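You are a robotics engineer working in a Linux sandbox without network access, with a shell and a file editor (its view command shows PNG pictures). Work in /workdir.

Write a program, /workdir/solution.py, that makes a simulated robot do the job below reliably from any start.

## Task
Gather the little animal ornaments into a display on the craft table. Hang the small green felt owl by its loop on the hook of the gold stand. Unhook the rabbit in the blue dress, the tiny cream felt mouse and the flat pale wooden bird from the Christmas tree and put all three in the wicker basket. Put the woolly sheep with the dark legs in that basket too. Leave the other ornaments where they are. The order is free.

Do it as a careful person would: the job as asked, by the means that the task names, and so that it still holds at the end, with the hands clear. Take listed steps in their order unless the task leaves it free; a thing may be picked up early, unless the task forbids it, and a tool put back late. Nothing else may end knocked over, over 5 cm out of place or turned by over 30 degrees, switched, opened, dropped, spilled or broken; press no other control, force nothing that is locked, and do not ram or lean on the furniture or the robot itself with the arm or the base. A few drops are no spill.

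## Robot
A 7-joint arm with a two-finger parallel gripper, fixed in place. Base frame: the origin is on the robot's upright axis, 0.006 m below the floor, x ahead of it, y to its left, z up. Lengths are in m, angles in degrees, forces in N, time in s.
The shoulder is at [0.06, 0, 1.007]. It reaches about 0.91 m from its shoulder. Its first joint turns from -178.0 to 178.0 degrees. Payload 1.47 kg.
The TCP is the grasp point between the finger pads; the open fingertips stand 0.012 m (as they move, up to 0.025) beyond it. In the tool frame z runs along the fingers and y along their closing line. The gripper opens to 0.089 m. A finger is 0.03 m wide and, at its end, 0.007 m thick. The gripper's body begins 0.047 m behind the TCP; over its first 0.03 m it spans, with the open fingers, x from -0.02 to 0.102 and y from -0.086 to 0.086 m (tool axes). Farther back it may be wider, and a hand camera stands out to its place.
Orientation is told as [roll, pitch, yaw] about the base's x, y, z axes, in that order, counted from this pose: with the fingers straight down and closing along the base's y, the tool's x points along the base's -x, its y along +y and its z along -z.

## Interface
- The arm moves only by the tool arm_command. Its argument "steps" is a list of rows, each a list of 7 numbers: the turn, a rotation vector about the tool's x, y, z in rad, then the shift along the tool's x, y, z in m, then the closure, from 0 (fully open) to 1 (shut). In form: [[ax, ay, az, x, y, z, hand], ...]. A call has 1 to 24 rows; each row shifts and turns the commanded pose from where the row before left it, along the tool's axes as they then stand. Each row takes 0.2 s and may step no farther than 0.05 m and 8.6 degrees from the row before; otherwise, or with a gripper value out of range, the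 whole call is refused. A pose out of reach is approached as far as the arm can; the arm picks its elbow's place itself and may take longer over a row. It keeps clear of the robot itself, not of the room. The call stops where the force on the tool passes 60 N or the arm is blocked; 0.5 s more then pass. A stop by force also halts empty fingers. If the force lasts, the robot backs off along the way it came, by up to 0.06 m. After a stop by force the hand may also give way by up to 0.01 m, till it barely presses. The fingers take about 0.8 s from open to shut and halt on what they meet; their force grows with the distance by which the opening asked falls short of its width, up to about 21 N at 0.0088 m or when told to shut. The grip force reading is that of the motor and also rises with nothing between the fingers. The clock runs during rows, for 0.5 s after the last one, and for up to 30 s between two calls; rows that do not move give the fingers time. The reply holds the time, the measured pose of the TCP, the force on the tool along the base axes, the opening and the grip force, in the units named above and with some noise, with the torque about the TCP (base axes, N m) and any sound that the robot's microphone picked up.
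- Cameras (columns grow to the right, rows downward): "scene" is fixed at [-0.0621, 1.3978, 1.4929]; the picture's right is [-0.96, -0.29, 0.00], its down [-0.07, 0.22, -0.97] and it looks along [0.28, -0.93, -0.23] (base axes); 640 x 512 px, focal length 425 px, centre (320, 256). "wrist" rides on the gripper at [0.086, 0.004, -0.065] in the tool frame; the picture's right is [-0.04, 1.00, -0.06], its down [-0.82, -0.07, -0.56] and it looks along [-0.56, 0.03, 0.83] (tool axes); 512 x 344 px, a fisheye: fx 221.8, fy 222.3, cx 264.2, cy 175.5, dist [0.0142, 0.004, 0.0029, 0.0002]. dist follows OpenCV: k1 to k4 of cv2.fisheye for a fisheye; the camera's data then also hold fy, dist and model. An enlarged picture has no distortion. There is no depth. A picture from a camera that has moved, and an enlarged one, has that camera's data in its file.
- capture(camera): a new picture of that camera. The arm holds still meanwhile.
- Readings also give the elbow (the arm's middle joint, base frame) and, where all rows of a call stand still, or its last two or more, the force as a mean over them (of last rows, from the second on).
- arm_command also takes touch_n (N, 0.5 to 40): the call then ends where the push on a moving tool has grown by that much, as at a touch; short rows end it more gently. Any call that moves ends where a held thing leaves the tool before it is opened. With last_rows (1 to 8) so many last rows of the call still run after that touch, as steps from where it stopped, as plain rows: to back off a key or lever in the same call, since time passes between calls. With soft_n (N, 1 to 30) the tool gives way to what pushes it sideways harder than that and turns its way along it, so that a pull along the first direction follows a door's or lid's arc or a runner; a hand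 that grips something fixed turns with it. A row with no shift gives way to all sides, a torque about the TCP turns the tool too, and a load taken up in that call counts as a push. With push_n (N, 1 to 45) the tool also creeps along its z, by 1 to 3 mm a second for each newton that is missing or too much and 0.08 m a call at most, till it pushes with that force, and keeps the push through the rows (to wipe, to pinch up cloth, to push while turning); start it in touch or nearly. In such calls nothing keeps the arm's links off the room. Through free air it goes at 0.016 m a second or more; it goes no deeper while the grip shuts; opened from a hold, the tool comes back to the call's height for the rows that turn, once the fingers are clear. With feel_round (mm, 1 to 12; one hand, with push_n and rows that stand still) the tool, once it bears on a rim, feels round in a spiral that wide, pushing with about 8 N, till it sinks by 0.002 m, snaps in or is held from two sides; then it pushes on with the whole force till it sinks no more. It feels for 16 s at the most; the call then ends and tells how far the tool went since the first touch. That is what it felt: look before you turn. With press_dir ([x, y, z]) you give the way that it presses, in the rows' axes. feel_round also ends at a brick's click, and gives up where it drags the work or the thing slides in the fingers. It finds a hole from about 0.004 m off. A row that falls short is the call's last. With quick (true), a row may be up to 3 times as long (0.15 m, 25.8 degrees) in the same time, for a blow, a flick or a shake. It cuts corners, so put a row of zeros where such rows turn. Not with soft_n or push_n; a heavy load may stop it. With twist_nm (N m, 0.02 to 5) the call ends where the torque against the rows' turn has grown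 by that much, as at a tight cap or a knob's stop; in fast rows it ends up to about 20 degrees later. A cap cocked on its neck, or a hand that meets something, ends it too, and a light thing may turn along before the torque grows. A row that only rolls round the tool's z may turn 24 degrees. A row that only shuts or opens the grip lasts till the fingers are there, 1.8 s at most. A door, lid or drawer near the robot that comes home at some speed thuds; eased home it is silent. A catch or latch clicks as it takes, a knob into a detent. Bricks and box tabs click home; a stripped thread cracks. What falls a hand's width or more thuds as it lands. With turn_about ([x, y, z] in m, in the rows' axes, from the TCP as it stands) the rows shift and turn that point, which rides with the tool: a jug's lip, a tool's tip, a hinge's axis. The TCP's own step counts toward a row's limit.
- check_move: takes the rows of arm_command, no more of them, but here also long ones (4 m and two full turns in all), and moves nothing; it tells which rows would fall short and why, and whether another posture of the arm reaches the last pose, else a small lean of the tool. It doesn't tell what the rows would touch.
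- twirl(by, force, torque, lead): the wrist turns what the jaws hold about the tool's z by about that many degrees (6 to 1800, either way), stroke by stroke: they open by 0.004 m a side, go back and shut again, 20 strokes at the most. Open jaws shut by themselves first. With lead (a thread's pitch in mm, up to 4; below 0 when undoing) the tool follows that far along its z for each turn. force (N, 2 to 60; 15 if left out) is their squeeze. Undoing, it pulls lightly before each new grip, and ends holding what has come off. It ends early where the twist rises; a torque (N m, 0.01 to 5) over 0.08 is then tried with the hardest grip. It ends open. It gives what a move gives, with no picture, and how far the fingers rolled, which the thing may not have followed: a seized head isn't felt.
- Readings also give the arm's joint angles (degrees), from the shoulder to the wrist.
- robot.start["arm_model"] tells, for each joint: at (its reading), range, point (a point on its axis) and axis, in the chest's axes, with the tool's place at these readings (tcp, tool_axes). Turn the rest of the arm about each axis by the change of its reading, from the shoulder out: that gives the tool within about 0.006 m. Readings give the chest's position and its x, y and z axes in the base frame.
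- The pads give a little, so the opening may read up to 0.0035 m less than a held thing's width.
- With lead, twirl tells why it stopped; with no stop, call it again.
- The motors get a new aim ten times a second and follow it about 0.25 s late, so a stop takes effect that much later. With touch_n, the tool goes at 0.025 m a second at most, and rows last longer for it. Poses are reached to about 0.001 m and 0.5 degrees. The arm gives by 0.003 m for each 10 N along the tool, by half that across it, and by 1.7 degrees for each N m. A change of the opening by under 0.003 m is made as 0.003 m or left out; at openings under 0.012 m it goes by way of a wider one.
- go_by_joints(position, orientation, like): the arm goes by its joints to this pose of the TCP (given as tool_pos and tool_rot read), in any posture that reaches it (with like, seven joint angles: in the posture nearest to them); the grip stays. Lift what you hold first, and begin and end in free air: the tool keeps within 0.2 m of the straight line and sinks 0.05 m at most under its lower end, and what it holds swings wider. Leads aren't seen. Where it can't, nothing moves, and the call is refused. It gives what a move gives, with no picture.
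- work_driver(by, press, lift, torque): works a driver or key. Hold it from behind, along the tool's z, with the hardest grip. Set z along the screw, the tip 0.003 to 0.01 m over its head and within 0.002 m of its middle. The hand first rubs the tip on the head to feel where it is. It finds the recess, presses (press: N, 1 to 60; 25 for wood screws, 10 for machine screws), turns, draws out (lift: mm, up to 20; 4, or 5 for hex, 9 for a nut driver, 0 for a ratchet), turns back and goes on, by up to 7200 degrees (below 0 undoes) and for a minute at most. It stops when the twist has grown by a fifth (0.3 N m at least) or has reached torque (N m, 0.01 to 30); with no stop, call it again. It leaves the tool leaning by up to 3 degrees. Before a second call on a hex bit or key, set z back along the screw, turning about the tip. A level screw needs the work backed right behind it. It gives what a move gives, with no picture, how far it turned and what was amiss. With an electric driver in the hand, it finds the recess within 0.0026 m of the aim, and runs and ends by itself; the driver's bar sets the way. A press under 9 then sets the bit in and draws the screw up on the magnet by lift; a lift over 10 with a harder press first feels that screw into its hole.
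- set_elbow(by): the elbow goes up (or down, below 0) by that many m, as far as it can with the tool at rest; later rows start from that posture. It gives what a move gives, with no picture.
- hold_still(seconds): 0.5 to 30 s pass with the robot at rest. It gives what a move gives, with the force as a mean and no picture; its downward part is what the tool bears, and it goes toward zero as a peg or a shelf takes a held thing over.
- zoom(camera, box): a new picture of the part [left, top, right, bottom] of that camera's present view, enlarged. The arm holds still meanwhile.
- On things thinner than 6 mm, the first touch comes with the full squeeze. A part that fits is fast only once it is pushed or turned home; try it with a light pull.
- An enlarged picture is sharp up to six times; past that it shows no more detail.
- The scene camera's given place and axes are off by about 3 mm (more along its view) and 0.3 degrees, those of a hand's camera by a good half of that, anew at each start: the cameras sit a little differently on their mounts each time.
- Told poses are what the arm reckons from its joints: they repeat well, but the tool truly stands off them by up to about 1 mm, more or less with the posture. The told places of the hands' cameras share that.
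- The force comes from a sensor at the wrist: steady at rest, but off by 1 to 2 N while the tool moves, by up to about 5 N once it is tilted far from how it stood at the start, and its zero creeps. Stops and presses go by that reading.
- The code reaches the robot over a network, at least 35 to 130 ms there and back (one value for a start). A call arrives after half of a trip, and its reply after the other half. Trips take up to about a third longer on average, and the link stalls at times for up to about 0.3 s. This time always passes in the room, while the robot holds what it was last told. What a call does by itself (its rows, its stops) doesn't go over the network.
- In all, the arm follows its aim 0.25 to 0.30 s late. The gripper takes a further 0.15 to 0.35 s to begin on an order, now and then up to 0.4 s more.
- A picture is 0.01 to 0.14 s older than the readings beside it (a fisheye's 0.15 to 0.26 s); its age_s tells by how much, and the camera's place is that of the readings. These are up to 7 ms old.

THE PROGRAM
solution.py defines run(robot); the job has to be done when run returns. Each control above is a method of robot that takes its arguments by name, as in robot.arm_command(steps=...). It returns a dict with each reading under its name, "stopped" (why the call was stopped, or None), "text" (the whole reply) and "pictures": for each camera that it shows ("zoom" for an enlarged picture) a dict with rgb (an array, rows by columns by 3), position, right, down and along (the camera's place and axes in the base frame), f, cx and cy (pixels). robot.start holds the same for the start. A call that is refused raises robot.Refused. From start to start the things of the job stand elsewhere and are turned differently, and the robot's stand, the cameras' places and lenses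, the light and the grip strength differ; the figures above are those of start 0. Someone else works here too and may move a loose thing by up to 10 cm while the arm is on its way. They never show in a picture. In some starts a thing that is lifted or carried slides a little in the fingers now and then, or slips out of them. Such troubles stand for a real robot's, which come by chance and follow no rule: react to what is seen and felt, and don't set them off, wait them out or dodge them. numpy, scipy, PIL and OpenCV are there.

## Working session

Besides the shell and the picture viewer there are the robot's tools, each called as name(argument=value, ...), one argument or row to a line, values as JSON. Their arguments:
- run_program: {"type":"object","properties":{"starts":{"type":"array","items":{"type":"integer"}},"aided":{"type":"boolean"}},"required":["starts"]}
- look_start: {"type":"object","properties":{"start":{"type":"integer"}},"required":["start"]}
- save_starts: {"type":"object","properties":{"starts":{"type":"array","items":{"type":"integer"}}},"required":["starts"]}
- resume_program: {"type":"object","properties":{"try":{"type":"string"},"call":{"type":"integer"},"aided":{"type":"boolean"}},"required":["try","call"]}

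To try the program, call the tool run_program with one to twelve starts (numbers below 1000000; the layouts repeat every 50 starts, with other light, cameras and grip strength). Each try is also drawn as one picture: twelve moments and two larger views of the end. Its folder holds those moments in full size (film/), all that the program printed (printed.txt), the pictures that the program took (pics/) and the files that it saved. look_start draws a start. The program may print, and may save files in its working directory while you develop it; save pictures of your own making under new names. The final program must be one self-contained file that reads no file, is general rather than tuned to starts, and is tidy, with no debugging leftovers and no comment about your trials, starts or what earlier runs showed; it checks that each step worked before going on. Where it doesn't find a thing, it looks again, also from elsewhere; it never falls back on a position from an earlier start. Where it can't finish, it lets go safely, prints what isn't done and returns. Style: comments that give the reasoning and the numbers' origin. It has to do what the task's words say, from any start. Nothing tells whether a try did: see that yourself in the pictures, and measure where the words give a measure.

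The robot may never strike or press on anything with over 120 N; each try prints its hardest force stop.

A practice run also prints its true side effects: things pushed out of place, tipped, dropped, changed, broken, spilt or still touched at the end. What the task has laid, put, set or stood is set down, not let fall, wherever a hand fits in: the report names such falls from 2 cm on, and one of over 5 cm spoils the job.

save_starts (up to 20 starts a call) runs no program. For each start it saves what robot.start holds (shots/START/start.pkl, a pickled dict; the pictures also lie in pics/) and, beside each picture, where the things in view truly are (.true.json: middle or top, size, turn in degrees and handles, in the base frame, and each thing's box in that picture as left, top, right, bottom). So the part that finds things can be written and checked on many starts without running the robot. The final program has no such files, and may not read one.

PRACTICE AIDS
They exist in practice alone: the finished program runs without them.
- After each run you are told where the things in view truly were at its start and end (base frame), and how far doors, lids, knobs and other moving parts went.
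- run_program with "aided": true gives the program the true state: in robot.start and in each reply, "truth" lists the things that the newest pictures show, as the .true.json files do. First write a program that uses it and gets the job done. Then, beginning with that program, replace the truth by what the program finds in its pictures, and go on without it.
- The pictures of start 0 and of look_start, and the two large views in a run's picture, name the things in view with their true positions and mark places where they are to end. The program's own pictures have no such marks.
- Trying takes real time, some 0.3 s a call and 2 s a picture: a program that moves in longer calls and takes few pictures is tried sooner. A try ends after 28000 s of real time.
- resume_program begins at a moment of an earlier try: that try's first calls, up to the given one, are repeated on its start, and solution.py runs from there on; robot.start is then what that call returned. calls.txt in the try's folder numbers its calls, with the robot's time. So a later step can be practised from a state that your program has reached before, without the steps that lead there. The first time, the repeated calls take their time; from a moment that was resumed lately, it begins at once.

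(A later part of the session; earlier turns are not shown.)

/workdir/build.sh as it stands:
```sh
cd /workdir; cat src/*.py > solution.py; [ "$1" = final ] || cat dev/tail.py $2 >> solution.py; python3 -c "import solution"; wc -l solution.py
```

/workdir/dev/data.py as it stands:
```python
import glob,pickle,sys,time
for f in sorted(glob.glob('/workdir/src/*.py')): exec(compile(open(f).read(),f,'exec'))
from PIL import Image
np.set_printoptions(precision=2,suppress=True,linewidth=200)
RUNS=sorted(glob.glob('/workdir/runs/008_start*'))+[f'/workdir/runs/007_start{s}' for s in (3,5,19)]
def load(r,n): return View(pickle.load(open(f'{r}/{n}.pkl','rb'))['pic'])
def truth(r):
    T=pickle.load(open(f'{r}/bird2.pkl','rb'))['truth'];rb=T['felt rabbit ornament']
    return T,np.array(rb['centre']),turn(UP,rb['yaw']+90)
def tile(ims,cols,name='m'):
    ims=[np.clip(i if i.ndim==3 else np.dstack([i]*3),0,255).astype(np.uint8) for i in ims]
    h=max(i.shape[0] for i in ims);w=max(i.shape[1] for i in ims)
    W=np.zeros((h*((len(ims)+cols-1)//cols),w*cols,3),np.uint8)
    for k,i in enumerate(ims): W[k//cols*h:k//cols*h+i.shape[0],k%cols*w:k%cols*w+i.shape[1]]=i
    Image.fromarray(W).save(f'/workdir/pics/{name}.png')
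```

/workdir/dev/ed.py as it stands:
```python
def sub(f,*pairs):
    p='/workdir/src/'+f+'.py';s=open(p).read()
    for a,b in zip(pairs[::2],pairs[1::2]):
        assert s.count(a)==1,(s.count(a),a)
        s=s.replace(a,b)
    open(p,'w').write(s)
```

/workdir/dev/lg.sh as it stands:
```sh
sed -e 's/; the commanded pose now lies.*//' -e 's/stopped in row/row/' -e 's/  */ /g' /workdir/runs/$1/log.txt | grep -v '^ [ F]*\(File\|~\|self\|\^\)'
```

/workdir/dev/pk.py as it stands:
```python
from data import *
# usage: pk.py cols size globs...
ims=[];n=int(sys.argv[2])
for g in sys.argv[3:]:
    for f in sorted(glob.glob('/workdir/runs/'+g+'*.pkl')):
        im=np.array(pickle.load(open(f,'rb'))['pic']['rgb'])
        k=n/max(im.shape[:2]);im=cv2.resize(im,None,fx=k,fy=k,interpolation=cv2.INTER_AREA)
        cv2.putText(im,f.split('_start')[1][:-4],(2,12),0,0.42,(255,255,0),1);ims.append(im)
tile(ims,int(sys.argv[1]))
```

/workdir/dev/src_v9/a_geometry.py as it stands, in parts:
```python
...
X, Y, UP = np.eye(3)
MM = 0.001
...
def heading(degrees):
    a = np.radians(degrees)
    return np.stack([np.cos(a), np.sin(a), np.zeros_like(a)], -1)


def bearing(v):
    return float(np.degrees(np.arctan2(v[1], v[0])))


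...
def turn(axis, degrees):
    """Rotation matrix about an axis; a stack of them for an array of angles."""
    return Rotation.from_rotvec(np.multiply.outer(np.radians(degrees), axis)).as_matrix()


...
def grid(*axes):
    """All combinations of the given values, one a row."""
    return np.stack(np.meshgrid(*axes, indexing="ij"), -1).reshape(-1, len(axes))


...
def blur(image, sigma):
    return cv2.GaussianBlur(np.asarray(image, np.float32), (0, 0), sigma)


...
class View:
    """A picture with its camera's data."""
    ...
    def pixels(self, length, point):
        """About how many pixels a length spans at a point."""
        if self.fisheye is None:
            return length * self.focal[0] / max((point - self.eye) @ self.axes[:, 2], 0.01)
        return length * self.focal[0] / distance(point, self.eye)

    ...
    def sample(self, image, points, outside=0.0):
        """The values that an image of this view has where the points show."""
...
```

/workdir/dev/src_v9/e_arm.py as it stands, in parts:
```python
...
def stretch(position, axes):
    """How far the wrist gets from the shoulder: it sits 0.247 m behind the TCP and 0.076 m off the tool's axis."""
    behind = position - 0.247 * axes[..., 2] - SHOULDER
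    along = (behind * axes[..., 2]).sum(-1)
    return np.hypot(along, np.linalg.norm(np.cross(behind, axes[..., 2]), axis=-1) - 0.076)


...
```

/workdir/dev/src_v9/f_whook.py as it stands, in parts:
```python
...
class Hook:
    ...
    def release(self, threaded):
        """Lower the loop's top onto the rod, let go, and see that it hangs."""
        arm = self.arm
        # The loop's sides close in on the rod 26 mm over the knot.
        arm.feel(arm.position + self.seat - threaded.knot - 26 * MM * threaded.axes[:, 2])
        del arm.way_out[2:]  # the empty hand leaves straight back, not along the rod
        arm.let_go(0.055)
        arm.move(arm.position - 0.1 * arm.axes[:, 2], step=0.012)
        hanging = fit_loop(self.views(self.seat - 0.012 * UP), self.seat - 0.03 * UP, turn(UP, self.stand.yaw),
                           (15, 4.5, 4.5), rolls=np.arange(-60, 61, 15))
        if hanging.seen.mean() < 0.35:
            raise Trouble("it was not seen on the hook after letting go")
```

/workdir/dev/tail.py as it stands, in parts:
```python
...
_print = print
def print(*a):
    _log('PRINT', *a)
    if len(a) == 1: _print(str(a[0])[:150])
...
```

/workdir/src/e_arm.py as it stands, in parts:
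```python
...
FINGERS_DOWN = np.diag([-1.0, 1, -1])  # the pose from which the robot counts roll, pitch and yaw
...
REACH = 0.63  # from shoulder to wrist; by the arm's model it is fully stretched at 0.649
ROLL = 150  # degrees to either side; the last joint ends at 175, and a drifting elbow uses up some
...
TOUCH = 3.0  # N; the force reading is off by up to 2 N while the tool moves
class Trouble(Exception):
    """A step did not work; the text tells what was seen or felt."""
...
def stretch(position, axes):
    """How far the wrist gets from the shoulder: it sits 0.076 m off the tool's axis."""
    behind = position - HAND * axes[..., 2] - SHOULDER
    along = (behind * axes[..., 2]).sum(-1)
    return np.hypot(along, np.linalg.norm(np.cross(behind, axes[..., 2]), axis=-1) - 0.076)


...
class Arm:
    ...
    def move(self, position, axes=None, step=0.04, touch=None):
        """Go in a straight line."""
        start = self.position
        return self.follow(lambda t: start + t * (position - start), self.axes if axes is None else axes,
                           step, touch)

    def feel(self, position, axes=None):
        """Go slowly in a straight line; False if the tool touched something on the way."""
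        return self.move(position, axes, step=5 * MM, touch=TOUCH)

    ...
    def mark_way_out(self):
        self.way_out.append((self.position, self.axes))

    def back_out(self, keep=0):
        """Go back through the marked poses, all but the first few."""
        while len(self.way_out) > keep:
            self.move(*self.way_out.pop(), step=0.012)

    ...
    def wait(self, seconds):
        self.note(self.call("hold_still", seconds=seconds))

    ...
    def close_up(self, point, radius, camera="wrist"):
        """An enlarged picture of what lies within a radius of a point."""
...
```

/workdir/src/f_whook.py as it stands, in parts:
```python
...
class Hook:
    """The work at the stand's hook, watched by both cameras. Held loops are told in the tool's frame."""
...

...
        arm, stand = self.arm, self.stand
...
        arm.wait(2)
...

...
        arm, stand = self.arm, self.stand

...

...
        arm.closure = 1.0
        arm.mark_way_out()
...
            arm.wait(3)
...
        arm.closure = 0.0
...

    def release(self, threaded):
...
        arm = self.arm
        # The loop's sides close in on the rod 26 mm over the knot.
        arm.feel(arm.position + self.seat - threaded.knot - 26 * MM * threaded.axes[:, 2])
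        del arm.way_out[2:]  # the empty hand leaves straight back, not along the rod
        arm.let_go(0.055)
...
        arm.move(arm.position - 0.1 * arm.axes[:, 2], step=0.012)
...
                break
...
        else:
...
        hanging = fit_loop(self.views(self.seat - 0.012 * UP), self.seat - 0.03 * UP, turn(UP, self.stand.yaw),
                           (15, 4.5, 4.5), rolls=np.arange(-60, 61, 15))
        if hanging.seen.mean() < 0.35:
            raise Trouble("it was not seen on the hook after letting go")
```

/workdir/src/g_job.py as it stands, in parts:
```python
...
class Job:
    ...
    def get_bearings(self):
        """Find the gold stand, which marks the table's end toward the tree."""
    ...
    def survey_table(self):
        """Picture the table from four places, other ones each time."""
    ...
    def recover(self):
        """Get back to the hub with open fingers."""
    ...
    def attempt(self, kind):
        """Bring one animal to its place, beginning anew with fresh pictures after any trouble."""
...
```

```bash
cd /workdir/dev; python3 - <<'E'
from ed import *
sub('f_whook','''        """Lower the loop's top onto the rod, let go, and see that it hangs."""
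''','''        """Lower the loop's top onto the rod, let go, and see that it hangs and stays."""
''','''        arm.move(arm.position - 0.1 * arm.axes[:, 2], step=0.012)
        hanging =''','''        wrist = arm.position - HAND * arm.axes[:, 2]
        arm.move(arm.position - 0.1 * arm.axes[:, 2], step=0.012)
        for _ in range(10):
            place = self.sliding()
            if place is None:
                break
            self.steady(place, wrist)
        else:
            raise Trouble("it keeps sliding along the rod")
        hanging =''','''    def release(self, threaded):
''','''    def sliding(self):
        """How far behind the bend the owl is, if it moves between two pictures; None if nothing does."""
        arm, stand = self.arm, self.stand
        rows = grid(np.arange(-0.02, 0.08, MM), np.arange(0.035, 0.075, MM))  # where its body may hang
        points = stand.bend - rows @ [stand.out, UP]
        before = View(arm.close_up(points.mean(0), 0.06))
        arm.wait(2)
        after = View(arm.close_up(points.mean(0), 0.06))
        change = before.sample(blur(after.rgb - before.rgb, before.pixels(MM, self.seat)), points)
        changed = np.abs(change - np.median(change, 0)).max(1) > 12
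        return rows[changed, 0].mean() if changed.sum() > 40 else None

    def steady(self, place, wrist):
        """Stop a sliding owl with the back of the shut fingers, lead it to the bend, and ease away from it."""
        arm, stand = self.arm, self.stand

        def pose(behind, short=5 * MM):
            # Level with the owl's middle. The hand turns at the wrist, so the forearm gets no nearer to the tree.
            point = stand.bend - behind * stand.out - 0.052 * UP
            yaw = bearing(point - wrist)
            return point - short * heading(yaw), turn(UP, yaw - bearing(arm.axes[:, 2])) @ arm.axes

        touching = 0.03  # from the middle of the fingers to that of the owl
        # It slides on for some 15 mm until the hand is there; the post stands 0.11 m behind the bend.
        ahead = min(place + touching + 0.018, 0.08)
        arm.closure = 1.0
        arm.mark_way_out()
        arm.move(*pose(ahead, 0.05))
        if arm.feel(*pose(ahead)) and arm.move(*pose(touching + 5 * MM), step=2 * MM, touch=TOUCH):
            arm.wait(3)
            # The loop only catches if the fingers leave no faster than it slides, about 1 mm a second.
            arm.move(arm.position - 0.015 * stand.out, step=0.2 * MM)
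        arm.move(arm.position - 0.05 * arm.axes[:, 2], step=0.01)
        arm.closure = 0.0
        arm.back_out(keep=2)

    def release(self, threaded):
''')
sub('e_arm','''REACH = 0.63 ''','''HAND = 0.247  # from the wrist to the TCP, along the tool
REACH = 0.63 ''','''it sits 0.247 m behind the TCP and 0.076 m off the tool's axis."""
    behind = position - 0.247 * axes''','''it sits 0.076 m off the tool's axis."""
    behind = position - HAND * axes''')
E
cd ..; cat dev/xo.py > dev/x12.py; cat >> dev/x12.py <<'E'
_sl = Hook.sliding
def _sliding(self):
    r = _sl(self); _print('sliding', r if r is None else round(r * 1e3), flush=True); return r
Hook.sliding = _sliding
def _run(robot):
    job = Job(robot); job.get_bearings(); job.survey_table()
    print(job.attempt('owl')); job.recover(); job.arm.wait(10)
E
sh build.sh dev dev/x12.py
```

```text
1831 solution.py
```

run_program(
  starts=[452,453,455,460,462,463,464,465,466,467,468,469],
)

```text
start 452: the program ran to its end; ended at 138 s after 80 calls; force stops 0; side effects: none; picture: runs/082_start452/film.png
truly, at the start (base frame, m): felt owl ornament middle [0.391, 0.319, 0.782], turned 48.0 degrees; display stand hook top [0.502, 0.495, 1.071], turned -152.0 degrees; wooden bird ornament middle [0.532, -0.219, 1.399], turned -45.0 degrees; wicker basket middle [0.162, 0.462, 0.817], turned -10.0 degrees; felt rabbit ornament middle [0.591, -0.28, 1.598], turned -45.0 degrees; felt mouse ornament middle [0.568, -0.202, 1.526], turned -45.0 degrees; felt sheep ornament middle [0.326, 0.214, 0.781], turned 50.0 degrees; large lace bow middle [0.442, -0.322, 1.135], turned -45.0 degrees; teal paper honeycomb ball middle [0.695, 0.002, 1.311], turned -45.0 degrees; large ribbon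 bow middle [0.465, -0.401, 1.247], turned -45.0 degrees; pink paper honeycomb drop middle [0.503, -0.393, 1.072], turned -45.0 degrees
truly, at the end (base frame, m): felt owl ornament middle [0.495, 0.507, 1.032], turned 147.0 degrees; display stand hook top [0.502, 0.495, 1.071], turned -152.0 degrees; wicker basket middle [0.162, 0.462, 0.817], turned -10.0 degrees; felt rabbit ornament middle [0.591, -0.28, 1.598], turned -45.0 degrees; felt mouse ornament middle [0.568, -0.202, 1.526], turned -45.0 degrees; felt sheep ornament middle [0.326, 0.214, 0.781], turned 50.0 degrees
truly, parts that move: green fold-out ornament cover turns from 0 (shut) to 355 (open) degrees: -0 at the start, -0 to -0 on the way, -0 at the end
sliding 1
sliding None
True

start 453: the program ran to its end; ended at 752 s after 407 calls; force stops 0; side effects: none; picture: runs/082_start453/film.png
truly, at the start (base frame, m): felt owl ornament middle [0.524, 0.017, 0.772], turned 4.0 degrees; display stand hook top [0.719, 0.054, 1.061], turned -158.0 degrees; wooden bird ornament middle [0.265, -0.476, 1.39], turned -87.0 degrees; wicker basket middle [0.461, 0.336, 0.807], turned -65.0 degrees; felt rabbit ornament middle [0.268, -0.561, 1.589], turned -87.0 degrees; felt mouse ornament middle [0.303, -0.487, 1.517], turned -87.0 degrees; felt sheep ornament middle [0.405, -0.019, 0.771], turned 5.0 degrees
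truly, at the end (base frame, m): felt owl ornament middle [0.715, 0.064, 1.022], turned 133.0 degrees; display stand hook top [0.719, 0.054, 1.061], turned -158.0 degrees; wooden bird ornament middle [0.265, -0.476, 1.39], turned -87.0 degrees; wicker basket middle [0.461, 0.336, 0.807], turned -65.0 degrees; felt rabbit ornament middle [0.268, -0.561, 1.589], turned -87.0 degrees; felt mouse ornament middle [0.303, -0.487, 1.517], turned -87.0 degrees; felt sheep ornament middle [0.405, -0.019, 0.771], turned 5.0 degrees
truly, parts that move: green fold-out ornament cover turns from 0 (shut) to 355 (open) degrees: -0 at the start, -0 to -0 on the way, -0 at the end; brown fold-out ornament cover turns from 0 (shut) to 355 (open) degrees: 354.8 at the start, 354.8 to 354.8 on the way, 354.8 at the end
sliding 32
sliding 30
sliding 28
sliding 30
sliding 34
sliding 28
sliding 64
sliding 27
sliding 7
sliding 28
The owl: it keeps sliding along the rod.
The owl: the owl was not seen on the table.
The owl: the owl was not seen on the table.
The owl: the owl was not seen on the table.
The owl: the owl was not seen on the table.
False

start 455: the program ran to its end; ended at 393 s after 268 calls; force stops 0; side effects: none; picture: runs/082_start455/film.png
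truly, at the start (base frame, m): felt owl ornament middle [0.532, -0.006, 0.78], turned -1.0 degrees; display stand hook top [0.76, 0.032, 1.069], turned 161.0 degrees; wicker basket middle [0.487, 0.367, 0.813], turned -86.0 degrees; felt rabbit ornament middle [0.227, -0.562, 1.596], turned -92.0 degrees; felt mouse ornament middle [0.269, -0.491, 1.524], turned -92.0 degrees; felt sheep ornament middle [0.407, -0.032, 0.779], turned 1.0 degrees
truly, at the end (base frame, m): felt owl ornament middle [0.695, -0.232, 0.546], turned 132.0 degrees; display stand hook top [0.76, 0.032, 1.069], turned 161.0 degrees; wicker basket middle [0.458, 0.409, 0.813], turned -85.0 degrees; felt rabbit ornament middle [0.227, -0.562, 1.596], turned -92.0 degrees; felt mouse ornament middle [0.269, -0.491, 1.524], turned -92.0 degrees; felt sheep ornament middle [0.407, -0.032, 0.779], turned 1.0 degrees
truly, parts that move: right table drawer slides from 0 (shut) to 320 (open) mm: 0 at the start, 0 to 0 on the way, 0 at the end; green fold-out ornament cover turns from 0 (shut) to 355 (open) degrees: -0 at the start, -0 to -0 on the way, -0 at the end
The owl: it slipped from the fingers.
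The owl: the owl was not seen on the table.
The owl: the owl was not seen on the table.
The owl: the owl was not seen on the table.
The owl: the owl was not seen on the table.
False

start 460: the program ran to its end; ended at 266 s after 122 calls; force stops 0; side effects: none; picture: runs/082_start460/film.png
truly, at the start (base frame, m): felt owl ornament middle [0.407, 0.584, 0.78], turned 51.0 degrees; display stand hook top [0.491, 0.744, 1.069], turned -114.0 degrees; wooden bird ornament middle [0.592, 0.059, 1.398], turned -40.0 degrees; wicker basket middle [0.181, 0.68, 0.816], turned -14.0 degrees; felt rabbit ornament middle [0.656, 0.003, 1.597], turned -40.0 degrees; felt mouse ornament middle [0.626, 0.079, 1.525], turned -40.0 degrees; felt sheep ornament middle [0.352, 0.473, 0.779], turned 52.0 degrees; large lace bow middle [0.511, -0.051, 1.133], turned -40.0 degrees; large ribbon bow middle [0.54, -0.128, 1.246], turned -40.0 degrees; pink paper honeycomb drop middle [0.577, -0.117, 1.071], turned -40.0 degrees; knitted skate ornament middle [0.608, -0.17, 1.332], turned -40.0 degrees; white paper honeycomb drop middle [0.569, -0.229, 1.056], turned -40.0 degrees; large bead garland middle [0.733, -0.123, 1.23]
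truly, at the end (base frame, m): felt owl ornament middle [0.488, 0.745, 1.03], turned 178.0 degrees; display stand hook top [0.491, 0.744, 1.069], turned -114.0 degrees; wicker basket middle [0.181, 0.68, 0.816], turned -14.0 degrees; felt rabbit ornament middle [0.656, 0.003, 1.597], turned -40.0 degrees; felt mouse ornament middle [0.626, 0.079, 1.525], turned -40.0 degrees; felt sheep ornament middle [0.352, 0.473, 0.779], turned 52.0 degrees
truly, parts that move: right table drawer slides from 0 (shut) to 320 (open) mm: 0 at the start, 0 to 0 on the way, 0 at the end; green fold-out ornament cover turns from 0 (shut) to 355 (open) degrees: -0 at the start, -0 to -0 on the way, -0 at the end
sliding 23
sliding 30
sliding 28
sliding 28
sliding None
True

start 462: the program ran to its end; ended at 761 s after 407 calls; force stops 0; side effects: none; picture: runs/082_start462/film.png
truly, at the start (base frame, m): felt owl ornament middle [0.511, 0.417, 0.776], turned 39.0 degrees; display stand hook top [0.63, 0.553, 1.064], turned -129.0 degrees; wicker basket middle [0.245, 0.644, 0.809], turned -39.0 degrees; felt rabbit ornament middle [0.634, -0.205, 1.592], turned -52.0 degrees; felt mouse ornament middle [0.621, -0.124, 1.52], turned -52.0 degrees; felt sheep ornament middle [0.432, 0.317, 0.774], turned 41.0 degrees; large lace bow middle [0.481, -0.228, 1.128], turned -52.0 degrees; large ribbon bow middle [0.495, -0.309, 1.241], turned -52.0 degrees; pink paper honeycomb drop middle [0.533, -0.306, 1.066], turned -52.0 degrees; knitted skate ornament middle [0.553, -0.364, 1.327], turned -52.0 degrees
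truly, at the end (base frame, m): felt owl ornament middle [0.624, 0.558, 1.025], turned 162.0 degrees; display stand hook top [0.63, 0.553, 1.064], turned -129.0 degrees; wicker basket middle [0.245, 0.644, 0.809], turned -39.0 degrees; felt rabbit ornament middle [0.634, -0.205, 1.592], turned -52.0 degrees; felt mouse ornament middle [0.621, -0.124, 1.52], turned -52.0 degrees; felt sheep ornament middle [0.432, 0.317, 0.774], turned 41.0 degrees
truly, parts that move: green fold-out ornament cover turns from 0 (shut) to 355 (open) degrees: -0 at the start, -0 to -0 on the way, -0 at the end; right table drawer slides from 0 (shut) to 320 (open) mm: 0 at the start, 0 to 0 on the way, 0 at the end; brown fold-out ornament cover turns from 0 (shut) to 355 (open) degrees: 354.8 at the start, 354.8 to 354.8 on the way, 354.8 at the end
sliding 18
sliding 46
sliding 32
sliding 2
sliding 50
sliding -5
sliding 33
sliding 56
sliding 32
sliding 29
The owl: it keeps sliding along the rod.
The owl: the owl was not seen on the table.
The owl: the owl was not seen on the table.
The owl: the owl was not seen on the table.
The owl: the owl was not seen on the table.
False

start 463: the program ran to its end; ended at 146 s after 81 calls; force stops 0; side effects: none; picture: runs/082_start463/film.png
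truly, at the start (base frame, m): felt owl ornament middle [0.535, 0.034, 0.78], turned 6.0 degrees; display stand hook top [0.746, 0.093, 1.069], turned 164.0 degrees; wooden bird ornament middle [0.287, -0.462, 1.398], turned -86.0 degrees; wicker basket middle [0.425, 0.274, 0.816], turned 167.0 degrees; felt rabbit ornament middle [0.29, -0.547, 1.597], turned -86.0 degrees; felt mouse ornament middle [0.325, -0.473, 1.525], turned -86.0 degrees; felt sheep ornament middle [0.419, -0.002, 0.78], turned 7.0 degrees
truly, at the end (base frame, m): felt owl ornament middle [0.75, 0.106, 1.03], turned 104.0 degrees; display stand hook top [0.746, 0.093, 1.069], turned 164.0 degrees; wooden bird ornament middle [0.287, -0.462, 1.398], turned -86.0 degrees; wicker basket middle [0.463, 0.222, 0.816], turned 167.0 degrees; felt rabbit ornament middle [0.29, -0.547, 1.597], turned -86.0 degrees; felt mouse ornament middle [0.325, -0.473, 1.525], turned -86.0 degrees; felt sheep ornament middle [0.419, -0.002, 0.78], turned 7.0 degrees
truly, parts that move: green fold-out ornament cover turns from 0 (shut) to 355 (open) degrees: -0 at the start, -0 to -0 on the way, -0 at the end
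sliding 52
sliding None
True

start 464: the program ran to its end; ended at 145 s after 81 calls; force stops 0; side effects: none; picture: runs/082_start464/film.png
truly, at the start (base frame, m): felt owl ornament middle [0.57, 0.015, 0.766], turned 2.0 degrees; display stand hook top [0.803, 0.018, 1.055], turned 163.0 degrees; wicker basket middle [0.535, 0.295, 0.799], turned 103.0 degrees; felt rabbit ornament middle [0.261, -0.536, 1.582], turned -93.0 degrees; felt mouse ornament middle [0.304, -0.466, 1.51], turned -92.0 degrees; felt sheep ornament middle [0.448, -0.008, 0.765], turned 3.0 degrees
truly, at the end (base frame, m): felt owl ornament middle [0.807, 0.032, 1.016], turned 103.0 degrees; display stand hook top [0.803, 0.018, 1.055], turned 163.0 degrees; wicker basket middle [0.535, 0.295, 0.799], turned 103.0 degrees; felt rabbit ornament middle [0.261, -0.536, 1.582], turned -93.0 degrees; felt mouse ornament middle [0.304, -0.466, 1.51], turned -92.0 degrees; felt sheep ornament middle [0.448, -0.008, 0.765], turned 3.0 degrees
truly, parts that move: green fold-out ornament cover turns from 0 (shut) to 355 (open) degrees: -0 at the start, -0 to -0 on the way, -0 at the end
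sliding 9
sliding None
True

start 465: the program ran to its end; ended at 183 s after 93 calls; force stops 0; side effects: none; picture: runs/082_start465/film.png
truly, at the start (base frame, m): felt owl ornament middle [0.431, 0.313, 0.765], turned 46.0 degrees; display stand hook top [0.553, 0.463, 1.054], turned -117.0 degrees; wooden bird ornament middle [0.568, -0.226, 1.382], turned -45.0 degrees; wicker basket middle [0.152, 0.501, 0.799], turned 50.0 degrees; felt rabbit ornament middle [0.626, -0.288, 1.581], turned -45.0 degrees; felt mouse ornament middle [0.603, -0.209, 1.509], turned -45.0 degrees; felt sheep ornament middle [0.366, 0.208, 0.764], turned 47.0 degrees; large lace bow middle [0.477, -0.328, 1.118], turned -45.0 degrees; teal paper honeycomb ball middle [0.732, -0.006, 1.294], turned -45.0 degrees; large ribbon bow middle [0.5, -0.407, 1.23], turned -45.0 degrees; pink paper honeycomb drop middle [0.537, -0.4, 1.055], turned -45.0 degrees; knitted skate ornament middle [0.564, -0.456, 1.317], turned -45.0 degrees; mint bauble middle [0.689, -0.169, 1.576], turned -45.0 degrees; bauble middle [0.744, 0.156, 1.035], turned -45.0 degrees; large bead garland middle [0.692, -0.42, 1.214]
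truly, at the end (base frame, m): felt owl ornament middle [0.551, 0.464, 1.014], turned 175.0 degrees; display stand hook top [0.553, 0.463, 1.054], turned -117.0 degrees; wooden bird ornament middle [0.568, -0.226, 1.382], turned -45.0 degrees; wicker basket middle [0.152, 0.501, 0.799], turned 50.0 degrees; felt rabbit ornament middle [0.626, -0.288, 1.581], turned -45.0 degrees; felt mouse ornament middle [0.603, -0.209, 1.509], turned -45.0 degrees; felt sheep ornament middle [0.366, 0.208, 0.764], turned 47.0 degrees
truly, parts that move: green fold-out ornament cover turns from 0 (shut) to 355 (open) degrees: -0 at the start, -0 to -0 on the way, -0 at the end
sliding 30
sliding 34
sliding None
True

start 466: the program ran to its end; ended at 112 s after 68 calls; force stops 0; side effects: none; picture: runs/082_start466/film.png
truly, at the start (base frame, m): felt owl ornament middle [0.464, 0.419, 0.767], turned 43.0 degrees; display stand hook top [0.565, 0.597, 1.056], turned -142.0 degrees; wicker basket middle [0.226, 0.515, 0.803], turned 131.0 degrees; felt rabbit ornament middle [0.637, -0.189, 1.584], turned -47.0 degrees; felt mouse ornament middle [0.617, -0.109, 1.512], turned -47.0 degrees; felt sheep ornament middle [0.395, 0.316, 0.766], turned 45.0 degrees; large lace bow middle [0.486, -0.223, 1.12], turned -47.0 degrees; large ribbon bow middle [0.506, -0.303, 1.233], turned -47.0 degrees; pink paper honeycomb drop middle [0.544, -0.297, 1.058], turned -47.0 degrees; teal paper honeycomb ball middle [0.753, 0.089, 1.297], turned -47.0 degrees; knitted skate ornament middle [0.568, -0.354, 1.319], turned -47.0 degrees
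truly, at the end (base frame, m): felt owl ornament middle [0.559, 0.606, 1.017], turned 158.0 degrees; display stand hook top [0.565, 0.599, 1.056], turned -143.0 degrees; wicker basket middle [0.226, 0.515, 0.803], turned 131.0 degrees; felt rabbit ornament middle [0.637, -0.189, 1.584], turned -47.0 degrees; felt mouse ornament middle [0.617, -0.109, 1.512], turned -47.0 degrees; felt sheep ornament middle [0.395, 0.316, 0.766], turned 45.0 degrees
truly, parts that move: green fold-out ornament cover turns from 0 (shut) to 355 (open) degrees: -0 at the start, -0 to -0 on the way, -0 at the end
sliding None
True

start 467: the program ran to its end; ended at 735 s after 406 calls; force stops 0; side effects: none; picture: runs/082_start467/film.png
truly, at the start (base frame, m): felt owl ornament middle [0.56, 0.003, 0.778], turned 2.0 degrees; display stand hook top [0.765, 0.052, 1.067], turned -163.0 degrees; wicker basket middle [0.503, 0.251, 0.812], turned -85.0 degrees; felt rabbit ornament middle [0.266, -0.555, 1.595], turned -91.0 degrees; felt mouse ornament middle [0.307, -0.484, 1.523], turned -91.0 degrees; felt sheep ornament middle [0.439, -0.022, 0.777], turned 4.0 degrees
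truly, at the end (base frame, m): felt owl ornament middle [0.76, 0.068, 1.028], turned 132.0 degrees; display stand hook top [0.765, 0.052, 1.067], turned -163.0 degrees; wicker basket middle [0.503, 0.251, 0.812], turned -85.0 degrees; felt rabbit ornament middle [0.266, -0.555, 1.595], turned -91.0 degrees; felt mouse ornament middle [0.307, -0.484, 1.523], turned -91.0 degrees; felt sheep ornament middle [0.439, -0.022, 0.777], turned 4.0 degrees
truly, parts that move: right table drawer slides from 0 (shut) to 320 (open) mm: 0 at the start, 0 to 0 on the way, 0 at the end; green fold-out ornament cover turns from 0 (shut) to 355 (open) degrees: -0 at the start, -0 to -0 on the way, -0 at the end
sliding 22
sliding 12
sliding -8
sliding 5
sliding 10
sliding 19
sliding 20
sliding 15
sliding -1
sliding 21
The owl: it keeps sliding along the rod.
The owl: the owl was not seen on the table.
The owl: the owl was not seen on the table.
The owl: the owl was not seen on the table.
The owl: the owl was not seen on the table.
False

start 468: the program ran to its end; ended at 142 s after 81 calls; force stops 0; side effects: none; picture: runs/082_start468/film.png
truly, at the start (base frame, m): felt owl ornament middle [0.398, 0.332, 0.772], turned 42.0 degrees; display stand hook top [0.553, 0.486, 1.061], turned -148.0 degrees; wooden bird ornament middle [0.5, -0.215, 1.39], turned -49.0 degrees; wicker basket middle [0.216, 0.457, 0.808], turned -32.0 degrees; felt rabbit ornament middle [0.555, -0.281, 1.589], turned -49.0 degrees; felt mouse ornament middle [0.537, -0.2, 1.517], turned -49.0 degrees; felt sheep ornament middle [0.327, 0.231, 0.771], turned 43.0 degrees; large lace bow middle [0.403, -0.311, 1.125], turned -49.0 degrees; teal paper honeycomb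 ball middle [0.678, -0.007, 1.302], turned -49.0 degrees; large ribbon bow middle [0.421, -0.392, 1.238], turned -49.0 degrees; pink paper honeycomb drop middle [0.459, -0.387, 1.063], turned -49.0 degrees
truly, at the end (base frame, m): felt owl ornament middle [0.492, 0.495, 0.772], turned -34.0 degrees; display stand hook top [0.553, 0.486, 1.061], turned -148.0 degrees; wooden bird ornament middle [0.5, -0.215, 1.39], turned -49.0 degrees; wicker basket middle [0.216, 0.457, 0.808], turned -32.0 degrees; felt rabbit ornament middle [0.555, -0.281, 1.589], turned -49.0 degrees; felt mouse ornament middle [0.537, -0.2, 1.517], turned -49.0 degrees; felt sheep ornament middle [0.327, 0.231, 0.771], turned 43.0 degrees
truly, parts that move: green fold-out ornament cover turns from 0 (shut) to 355 (open) degrees: -0 at the start, -0 to -0 on the way, -0 at the end
sliding 25
sliding None
True

start 469: the program ran to its end; ended at 344 s after 160 calls; force stops 0; side effects: none; picture: runs/082_start469/film.png
truly, at the start (base frame, m): felt owl ornament middle [0.334, 0.381, 0.778], turned 46.0 degrees; display stand hook top [0.444, 0.563, 1.067], turned -120.0 degrees; wooden bird ornament middle [0.476, -0.156, 1.396], turned -45.0 degrees; wicker basket middle [0.019, 0.642, 0.812], turned 55.0 degrees; felt rabbit ornament middle [0.535, -0.218, 1.595], turned -45.0 degrees; felt mouse ornament middle [0.512, -0.139, 1.522], turned -45.0 degrees; felt sheep ornament middle [0.27, 0.275, 0.777], turned 48.0 degrees; large lace bow middle [0.386, -0.259, 1.131], turned -45.0 degrees; teal paper honeycomb ball middle [0.638, 0.065, 1.308], turned -45.0 degrees; large ribbon bow middle [0.41, -0.338, 1.244], turned -45.0 degrees; pink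 paper honeycomb drop middle [0.447, -0.33, 1.069], turned -45.0 degrees; bauble middle [0.648, 0.227, 1.048], turned -45.0 degrees
truly, at the end (base frame, m): felt owl ornament middle [0.433, 0.57, 1.028], turned 179.0 degrees; display stand hook top [0.444, 0.563, 1.067], turned -120.0 degrees; wooden bird ornament middle [0.476, -0.156, 1.396], turned -45.0 degrees; wicker basket middle [0.019, 0.642, 0.812], turned 55.0 degrees; felt rabbit ornament middle [0.535, -0.218, 1.595], turned -45.0 degrees; felt mouse ornament middle [0.512, -0.139, 1.522], turned -45.0 degrees; felt sheep ornament middle [0.27, 0.275, 0.777], turned 48.0 degrees
truly, parts that move: green fold-out ornament cover turns from 0 (shut) to 355 (open) degrees: -0 at the start, -0 to -0 on the way, -0 at the end
sliding -1
sliding 32
sliding -4
sliding -6
sliding 10
sliding -5
sliding 30
sliding None
True
```

```bash
cd /workdir/dev; cat > t_slide.py <<'E'
from data import *
ims=[]
for g in sys.argv[1:]:
    r,k=g.split(':');fs=sorted(glob.glob(f'/workdir/runs/{r}/*sliding_w.pkl'));k=int(k)
    a,b=[np.float32(pickle.load(open(f,'rb'))['pic']['rgb']) for f in fs[2*k:][:2]]
    d=128+4*blur(b-a,3)
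    for i in (a,d):
        i=cv2.resize(np.uint8(i.clip(0,255)),(210,210),interpolation=cv2.INTER_AREA);cv2.putText(i,g[9:],(2,12),0,0.42,(255,255,0),1);ims.append(i)
print(a.shape)
tile(ims,6)
E
python3 t_slide.py 082_start453:0 082_start453:3 082_start453:6 082_start460:0 082_start460:4 082_start462:3 082_start463:0 082_start467:2 082_start469:2 082_start452:0 082_start468:0 082_start468:1; sh lg.sh 082_start468 | tail -42 | cut -c1-170
```

```text
(512, 512, 3)
33 pick_up:1371 t47 [0.387 0.347 0.832] [ 34 13 13 126 -4 42 102] [ 0.1 -0.1 -0.3] 0.058 0.1
34 pick_up:1373 t50 [0.388 0.347 0.78 ] [ 35 20 11 127 -7 34 104] [-0.2 -0.4 0.9] 0.058 0.0 row 12: TOUCH
35 pick_up:1378 t51 [0.388 0.348 0.785] [ 35 19 12 126 -6 35 104] [ 0. 0. -0.1] 0.058 0.1
36 take:794 t53 [0.388 0.348 0.785] [ 35 19 12 126 -6 35 104] [ 0.1 -0.1 0.9] 0.0171 27.5
37 take:795 t54 [0.388 0.348 0.785] [ 35 19 12 126 -6 35 104] [-0.2 -0.2 1.2] 0.0168 27.7
38 pick_up:1381 t56 [0.388 0.346 0.832] [ 34 13 12 126 -4 42 102] [ 0.3 -0.1 -0.2] 0.0168 28.0
39 pick_up:1381 t57 [0.389 0.346 0.901] [ 34 6 13 121 -2 53 100] [ 0. 0.1 -0.2] 0.0168 27.8
40 approach:1038 t61 [0.401 0.365 0.919] [ 30 2 17 126 0 42 0] [-0.1 0.2 -0.5] 0.0168 27.4
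41 raise_elbow:809 t62 [0.401 0.365 0.918] [ 30 2 17 126 0 42 0] [-0.1 0.2 -0.5] 0.0168 28.0 out of reach, approached as far as the arm can: row 1
42 approach:1041 t64 [0.432 0.402 1.023] [ 69 13 -23 150 -2 -64 5] [-0.9 -0.1 -0.2] 0.0168 28.1
43 approach:1043 t65 [0.45 0.485 1.033] [ 81 24 -18 129 36 -54 -10] [-0.1 0.1 -0.5] 0.0168 28.1
44 approach:1045 t69 [0.517 0.53 1.024] [ 75 35 -19 112 32 -47 -8] [-0.1 0. -0.2] 0.0168 27.6
 FIT Loop measured knot=[0.523 0.531 1.058] seen=[0.583 0.273]
47 thread:1056 t71 [0.526 0.531 1.013] [ 67 35 -16 114 15 -49 1] [ 0.3 0. -0.1] 0.0168 28.2
48 thread:1056 t72 [0.534 0.516 1.012] [ 65 34 -16 116 12 -50 3] [ 0. -0.2 -0.1] 0.0168 27.9
49 thread:1056 t74 [0.542 0.505 1.008] [ 63 34 -16 116 9 -51 4] [ 0.1 -0.6 0.4] 0.0168 27.5
50 thread:1056 t75 [0.548 0.494 1.004] [ 61 34 -16 117 7 -52 5] [-0.2 0.3 -0.1] 0.0168 27.8
 FIT Loop measured knot=[0.553 0.501 1.041] seen=[0.487 0.387]
54 release:1110 t77 [0.547 0.495 0.993] [ 61 36 -15 117 7 -53 5] [ 0.1 -0.2 -0.3] 0.0168 27.9
55 release:1112 t78 [0.547 0.494 0.993] [ 61 36 -15 117 7 -53 6] [ 0. -0.3 -0.2] 0.0293 0.0 heard: thud
56 release:1112 t80 [0.547 0.494 0.994] [ 61 36 -15 117 7 -53 6] [ 0. -0.3 -0.2] 0.0423 0.1
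57 release:1112 t82 [0.547 0.494 0.993] [ 61 36 -15 117 7 -53 6] [ 0.1 -0.3 -0.2] 0.0551 0.0
58 release:1114 t85 [0.471 0.43 1.007] [ 66 22 -17 140 9 -62 3] [0.4 0.4 0. ] 0.0551 0.1
60 sliding:1076 t87 [0.472 0.43 1.007] [ 66 22 -17 139 9 -62 3] [0.1 0.2 0. ] 0.0551 0.0
62 steady:1097 t89 [0.54 0.423 1.004] [ 68 30 -18 126 29 -56 -4] [-0.2 -0.3 0. ] 0.0 15.6
63 steady:1098 t92 [0.581 0.444 1.004] [ 66 35 -19 117 28 -51 -4] [-0.3 -0.1 0.1] 0.0 15.3
64 steady:1098 t96 [0.561 0.476 1.004] [ 62 34 -16 118 15 -52 1] [ 0. -0.3 0.2] 0.0 15.9
65 steady:1099 t100 [0.561 0.476 1.004] [ 62 34 -16 118 15 -52 1] [ 0. -0.4 0.1] 0.0 15.8
66 steady:1101 t105 [0.564 0.472 1.004] [ 61 34 -16 118 14 -52 2] [-0.5 -0.4 0.4] 0.0 16.3
67 steady:1101 t110 [0.566 0.469 1.004] [ 61 34 -16 118 13 -52 2] [-0.1 0. 0.1] 0.0 15.3
68 steady:1101 t116 [0.569 0.465 1.004] [ 60 34 -16 118 12 -52 2] [-0.3 0. 0.2] 0.0 15.6
69 steady:1101 t117 [0.57 0.464 1.004] [ 60 34 -16 118 12 -52 2] [-0.4 -0.1 -0.1] 0.0 15.6
70 steady:1102 t119 [0.53 0.435 1.011] [ 63 27 -17 130 13 -56 2] [-0.1 -0.1 0.2] 0.0 15.6
71 steady:1104 t121 [0.472 0.43 1.008] [ 65 22 -15 139 10 -62 2] [-0.4 0.1 0. ] 0.0887 0.1
73 sliding:1076 t123 [0.472 0.43 1.008] [ 65 22 -15 139 10 -62 2] [-0.3 0.1 0.1] 0.0887 0.1
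 FIT Loop release knot=[0.549 0.507 1.023] seen=[0.775 0.072]
PRINT True
77 to_table:1176 t125 [0.432 0.402 1.023] [ 62 12 -16 150 -2 -64 4] [ 0.3 -0.4 -0.1] 0.0887 0.2
78 to_table:1176 t128 [0.4 0.365 0.918] [ 32 2 15 126 0 42 0] [ 0.2 0. -0.4] 0.0887 0.2
79 to_table:1183 t130 [0.282 0.356 1.22 ] [ 36 -4 21 79 1 105 -1] [ 0.6 0.6 -0.5] 0.0887 0.0
80 untwist:814 t132 [0.283 0.355 1.22 ] [ 50 -4 7 78 0 105 0] [-0.1 0.1 -0.1] 0.0887 0.1
81 _run:1831 t142 [0.283 0.355 1.22 ] [ 50 -4 7 78 0 105 0] [-0.1 0.1 -0.2] 0.0887 0.1
```

View /workdir/pics/m.png

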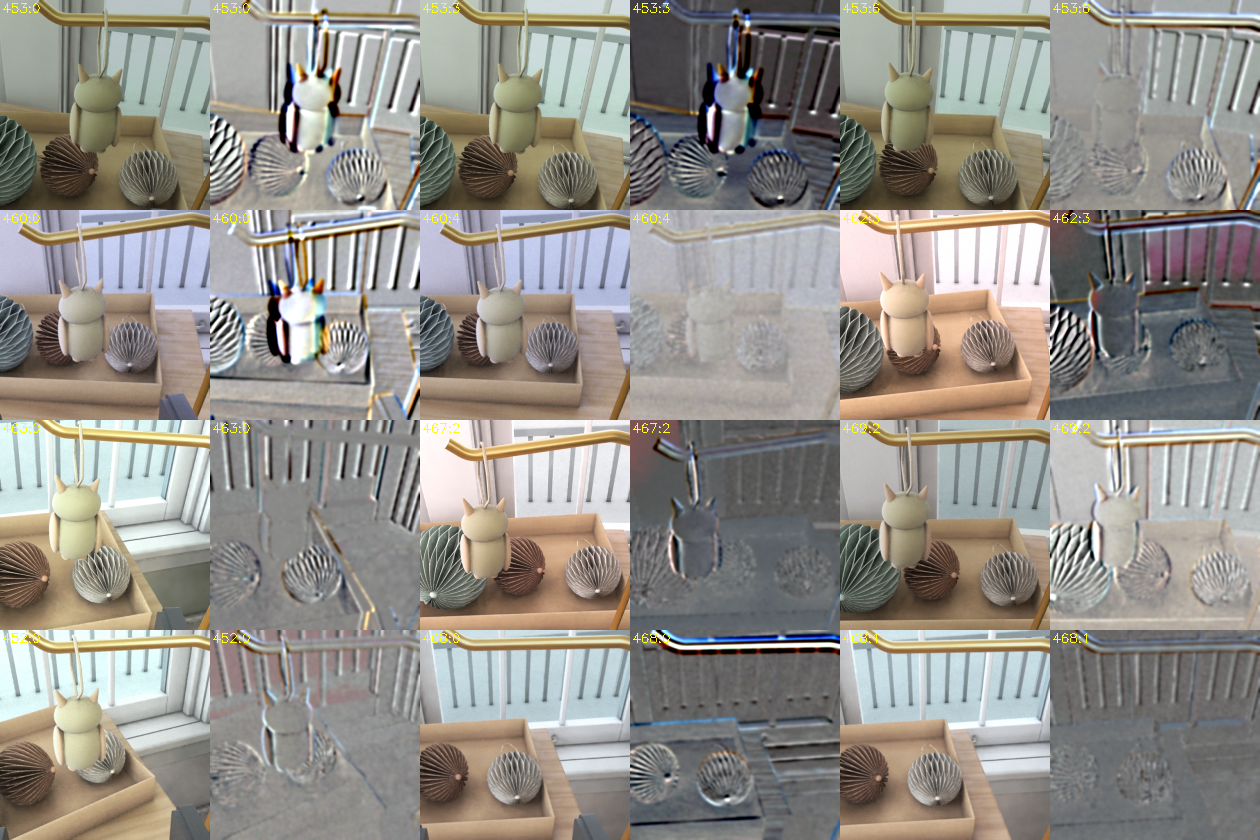

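```bash
cd /workdir/dev; sed -n 1,125p ../src/b_tree.py; python3 pk.py 3 400 '082_start468/*measured' '082_start468/*thread' '082_start468/*release_s'; sh lg.sh 082_start468 | grep 'FIT' | cut -c1-200 | tail -14
```

```text
# ----------------------------------------------------------------------------
# Seeing the ornaments on the tree
# ----------------------------------------------------------------------------
# Shapes are the things' own dimensions, measured on pictures rectified to scale. An ornament's
# frame has its origin at the knot, where the loop meets the body: z runs up through the loop,
# y across it and x through its opening.

# All ornaments have the same stiff loop, 28 mm wide and 35 mm tall, of 1.8 mm cord.
LOOP = MM * np.array([(0, 0, 0), (0, 14, 12), (0, 12.5, 23), (0, 2, 34), (0, -2, 34),
                      (0, -12.5, 23), (0, -14, 12), (0, 0, 0)])
LOOP_MIDDLE = 17 * MM * UP
CORD = 1.8 * MM

# The round animals as (height, radius) in mm, from head to hem.
PROFILES = {
    "rabbit": [(-27, 7.5), (-34, 11), (-41, 9.5), (-50, 13), (-70, 17.5), (-88, 20.5),
               (-100, 19), (-108, 14)],
    "mouse": [(-3, 5.5), (-8, 5.2), (-13.5, 4), (-18, 5.5), (-28, 7.2), (-33, 5)],
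}
# The bird is a plate; its outline as (across, height) in mm, from the knot by tail and beak.
BIRD_OUTLINE = MM * np.array([(0, 0), (-16, -9), (-29, -30), (14, -29), (32, -14), (15, -12), (0, 0)])


class TreeView(View):
    """A picture of the tree, with maps of what stands out from the needles."""

    def __init__(self, picture):
        super().__init__(picture)
        self.pale = self.stands_out(0)
        cream, blue = (ramp(cv2.morphologyEx(image, cv2.MORPH_OPEN, np.ones((3, 3))), 0.35, 0.7)
                       for image in (self.pale, self.stands_out(2)))
        self.solid = {"mouse": cream, "bird": cream, "rabbit": blue}

    def stands_out(self, channel):
        """How far red (0) or blue (2) rises over that of the needles, which fill most of the picture.

        Brightness counts as well as hue, since overexposure may bleach the ornaments' own colours.
        """
        rgb = blur(self.rgb, 0.7)
        own, green = rgb[..., channel], rgb[..., 1]
        needles = own < np.percentile(own, 70)
        rise = own + 1.5 * np.minimum(own - green * own[needles].mean() / green[needles].mean(), 20)
        rise = np.where(own > 235, np.maximum(rise, own), rise)
        dull, bright = np.percentile(rise, [40, 99])
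        return (rise - dull) / (bright - dull)


def foliage_bearing(view):
    """The mean bearing of the needles around eye level: nothing else is so dark, coarse and green."""
    brightness, redness, _ = np.moveaxis(view.tones(), -1, 0)
    coarseness = blur(np.abs(brightness - blur(brightness, 2)), 4)
    rays = grid(bearing(view.axes[:, 2]) + np.arange(-50, 51), np.linspace(-0.35, 0.1, 20))
    points = view.eye + heading(rays[:, 0]) + rays[:, 1:] * UP
    brightness, redness, coarseness = (view.sample(blur(m, 2), points) for m in (brightness, redness, coarseness))
    # The brightest things in view, walls or window, tell what white looks like.
    white = brightness > np.percentile(brightness, 90)
    needles = ((brightness < brightness[white].mean() - 0.4) & (redness < np.median(redness[white]) + 0.02)
               & (coarseness > 0.025))
    return float(np.median(rays[needles, 0])) if needles.mean() > 0.05 else None


def line_contrast(view, image, points, directions, thickness):
    """How much an image is higher on a thin line than on the higher of its two sides."""
    aside = 1.1 * thickness * unit(np.cross(points - view.eye, directions) + 1e-9)
    beside = np.maximum(view.sample(image, points + aside), view.sample(image, points - aside))
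    return view.sample(image, points) - beside


def hanging_loop_score(views, knots, yaws):
    """Evidence for a loop over each knot. Needles hide its top, so only the lower part counts."""
    points, directions = along_polyline(LOOP, 3 * MM)
    lower = (points[:, 2] > 2 * MM) & (points[:, 2] < 23 * MM)
    R = turn(UP, yaws)
    points, directions = placed(points[lower], knots, R), placed(directions[lower], 0 * knots, R)
    return np.mean([ramp(line_contrast(v, v.pale, points, directions, CORD), 0, 0.35).mean(1)
                    for v in views], 0)


def outline_samples(kind):
    """Points (across, height) just inside and just outside an ornament's outline."""
    if kind == "bird":
        edge, directions = along_polyline(BIRD_OUTLINE, 7 * MM)
        middle = edge.mean(0)
        inside = np.vstack([middle + 0.8 * (edge - middle), middle + 0.4 * (edge[::3] - middle)])
        return inside, edge + 5 * MM * directions[:, ::-1] * [1, -1]
    heights, radii = MM * np.array(PROFILES[kind][::-1]).T
    h = np.linspace(heights[0], heights[-1], 10)
    r = np.interp(h, heights, radii)
    margin = 2 * MM + 0.15 * radii.max()
    inside = np.vstack([np.column_stack([k * r, h]) for k in (-0.75, 0, 0.75)])
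    outside = np.vstack([np.column_stack([k * (r + margin), h]) for k in (-1, 1)])
    # Nothing hangs under the feet, which reach a fifth of the body's length below the hem.
    under = [(k * radii[0], 1.25 * heights[0]) for k in (-1, -0.3, 0.3, 1)]
    return inside, np.vstack([outside, under])


def body_score(views, kind, knots, yaws=None):
    """Pale inside the outline in every view and dark around it: 1 at best.

    The round animals show every view the same outline; the bird's plate faces along its yaw.
    """
    inside, outside = outline_samples(kind)
    filled, around = [], []
    for view in views:
        across = heading(yaws + 90) if kind == "bird" else unit(np.cross(knots - view.eye, UP))
        for samples, values in ((inside, filled), (outside, around)):
            points = knots[:, None] + samples[:, :1] * across[:, None] + samples[:, 1:] * UP
            values.append(view.sample(view.solid[kind], points))
    # The two worst views count: a thin plate may be missed by the one that sees it edge on.
    return np.sort(filled, 0)[:2].mean((0, 2)) - np.mean(around, (0, 2))


class Hanging:
    """An ornament on its twig, fitted near a guess at its knot."""

    def __init__(self, views, kind, knot, reach):
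        self.kind = kind
        yaws = np.arange(0.0, 360, 15)

        def body(rows):
            return body_score(views, kind, rows[:, :3], rows[:, 3])

        def loop(rows):
 FIT Lying foot/4 likeness=0.46 middle=[0.303 0.48 0.743] yaw=113.53 origin=[0.303 0.48 0.743]
 FIT Stand score=0.88 foot=[0.581 0.453 0.758] yaw=120.79 out=[-0.512 0.859 0. ] tip=[0.542 0.518 1.064] bend=[0.548 0.509 1.056]
 FIT Lying owl/4 likeness=0.69 middle=[0.387 0.346 0.78 ] yaw=311.1 origin=[0.404 0.327 0.78 ]
 FIT Lying owl/4 likeness=0.69 middle=[0.328 0.242 0.777] yaw=401.6 origin=[0.347 0.259 0.777]
 FIT Lying owl/2 likeness=0.71 middle=[0.389 0.347 0.775] yaw=306.25 origin=[0.404 0.326 0.775]
 FIT Lying owl/2 likeness=0.5 middle=[0.328 0.243 0.769] yaw=28.18 origin=[0.351 0.255 0.769]
 FIT Lying fit:sheep/2 likeness=0.46 middle=[0.389 0.351 0.774] yaw=210.16 origin=[0.371 0.344 0.774]
 FIT Lying fit:owl/2 likeness=0.71 middle=[0.388 0.347 0.776] yaw=307.54 origin=[0.404 0.327 0.776]
 FIT Loop lying_loop knot=[0.404 0.327 0.773] seen=[0.504 0.573]
 FIT Loop lying_loop knot=[0.372 0.367 0.767] seen=[0.224 0.069]
 FIT Lying fit:owl/1 likeness=0.73 middle=[0.389 0.346 0.776] yaw=309.97 origin=[0.405 0.326 0.776]
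 FIT Loop measured knot=[0.523 0.531 1.058] seen=[0.583 0.273]
 FIT Loop measured knot=[0.553 0.501 1.041] seen=[0.487 0.387]
 FIT Loop release knot=[0.549 0.507 1.023] seen=[0.775 0.072]
```

View /workdir/pics/m.png

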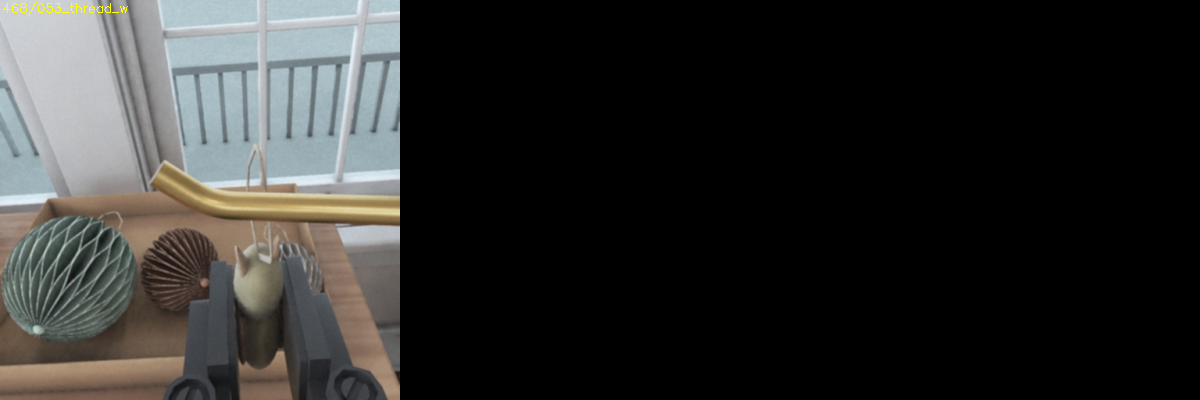

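```bash
cd /workdir/dev; ls ../runs/082_start468/*.pkl | xargs -n1 basename | tr '\n' ' '; python3 pk.py 4 310 '082_start468/*scene_picture' '082_start468/*views' '082_start468/*pick_up'
```

```text
001___init___w.pkl 002___init___s.pkl 008_get_bearings_w.pkl 012_survey_table_w.pkl 014_survey_table_w.pkl 016_survey_table_w.pkl 018_survey_table_w.pkl 020_look_at_stand_w.pkl 022_look_at_stand_w.pkl 024_look_at_stand_w.pkl 025_scene_picture_s.pkl 027_look_at_animal_w.pkl 029_look_at_animal_w.pkl 032_pick_up_w.pkl 045_views_w.pkl 046_scene_picture_s.pkl 051_views_w.pkl 052_scene_picture_s.pkl 053_thread_w.pkl 059_sliding_w.pkl 061_sliding_w.pkl 072_sliding_w.pkl 074_sliding_w.pkl 075_views_w.pkl 076_scene_picture_s.pkl 
```

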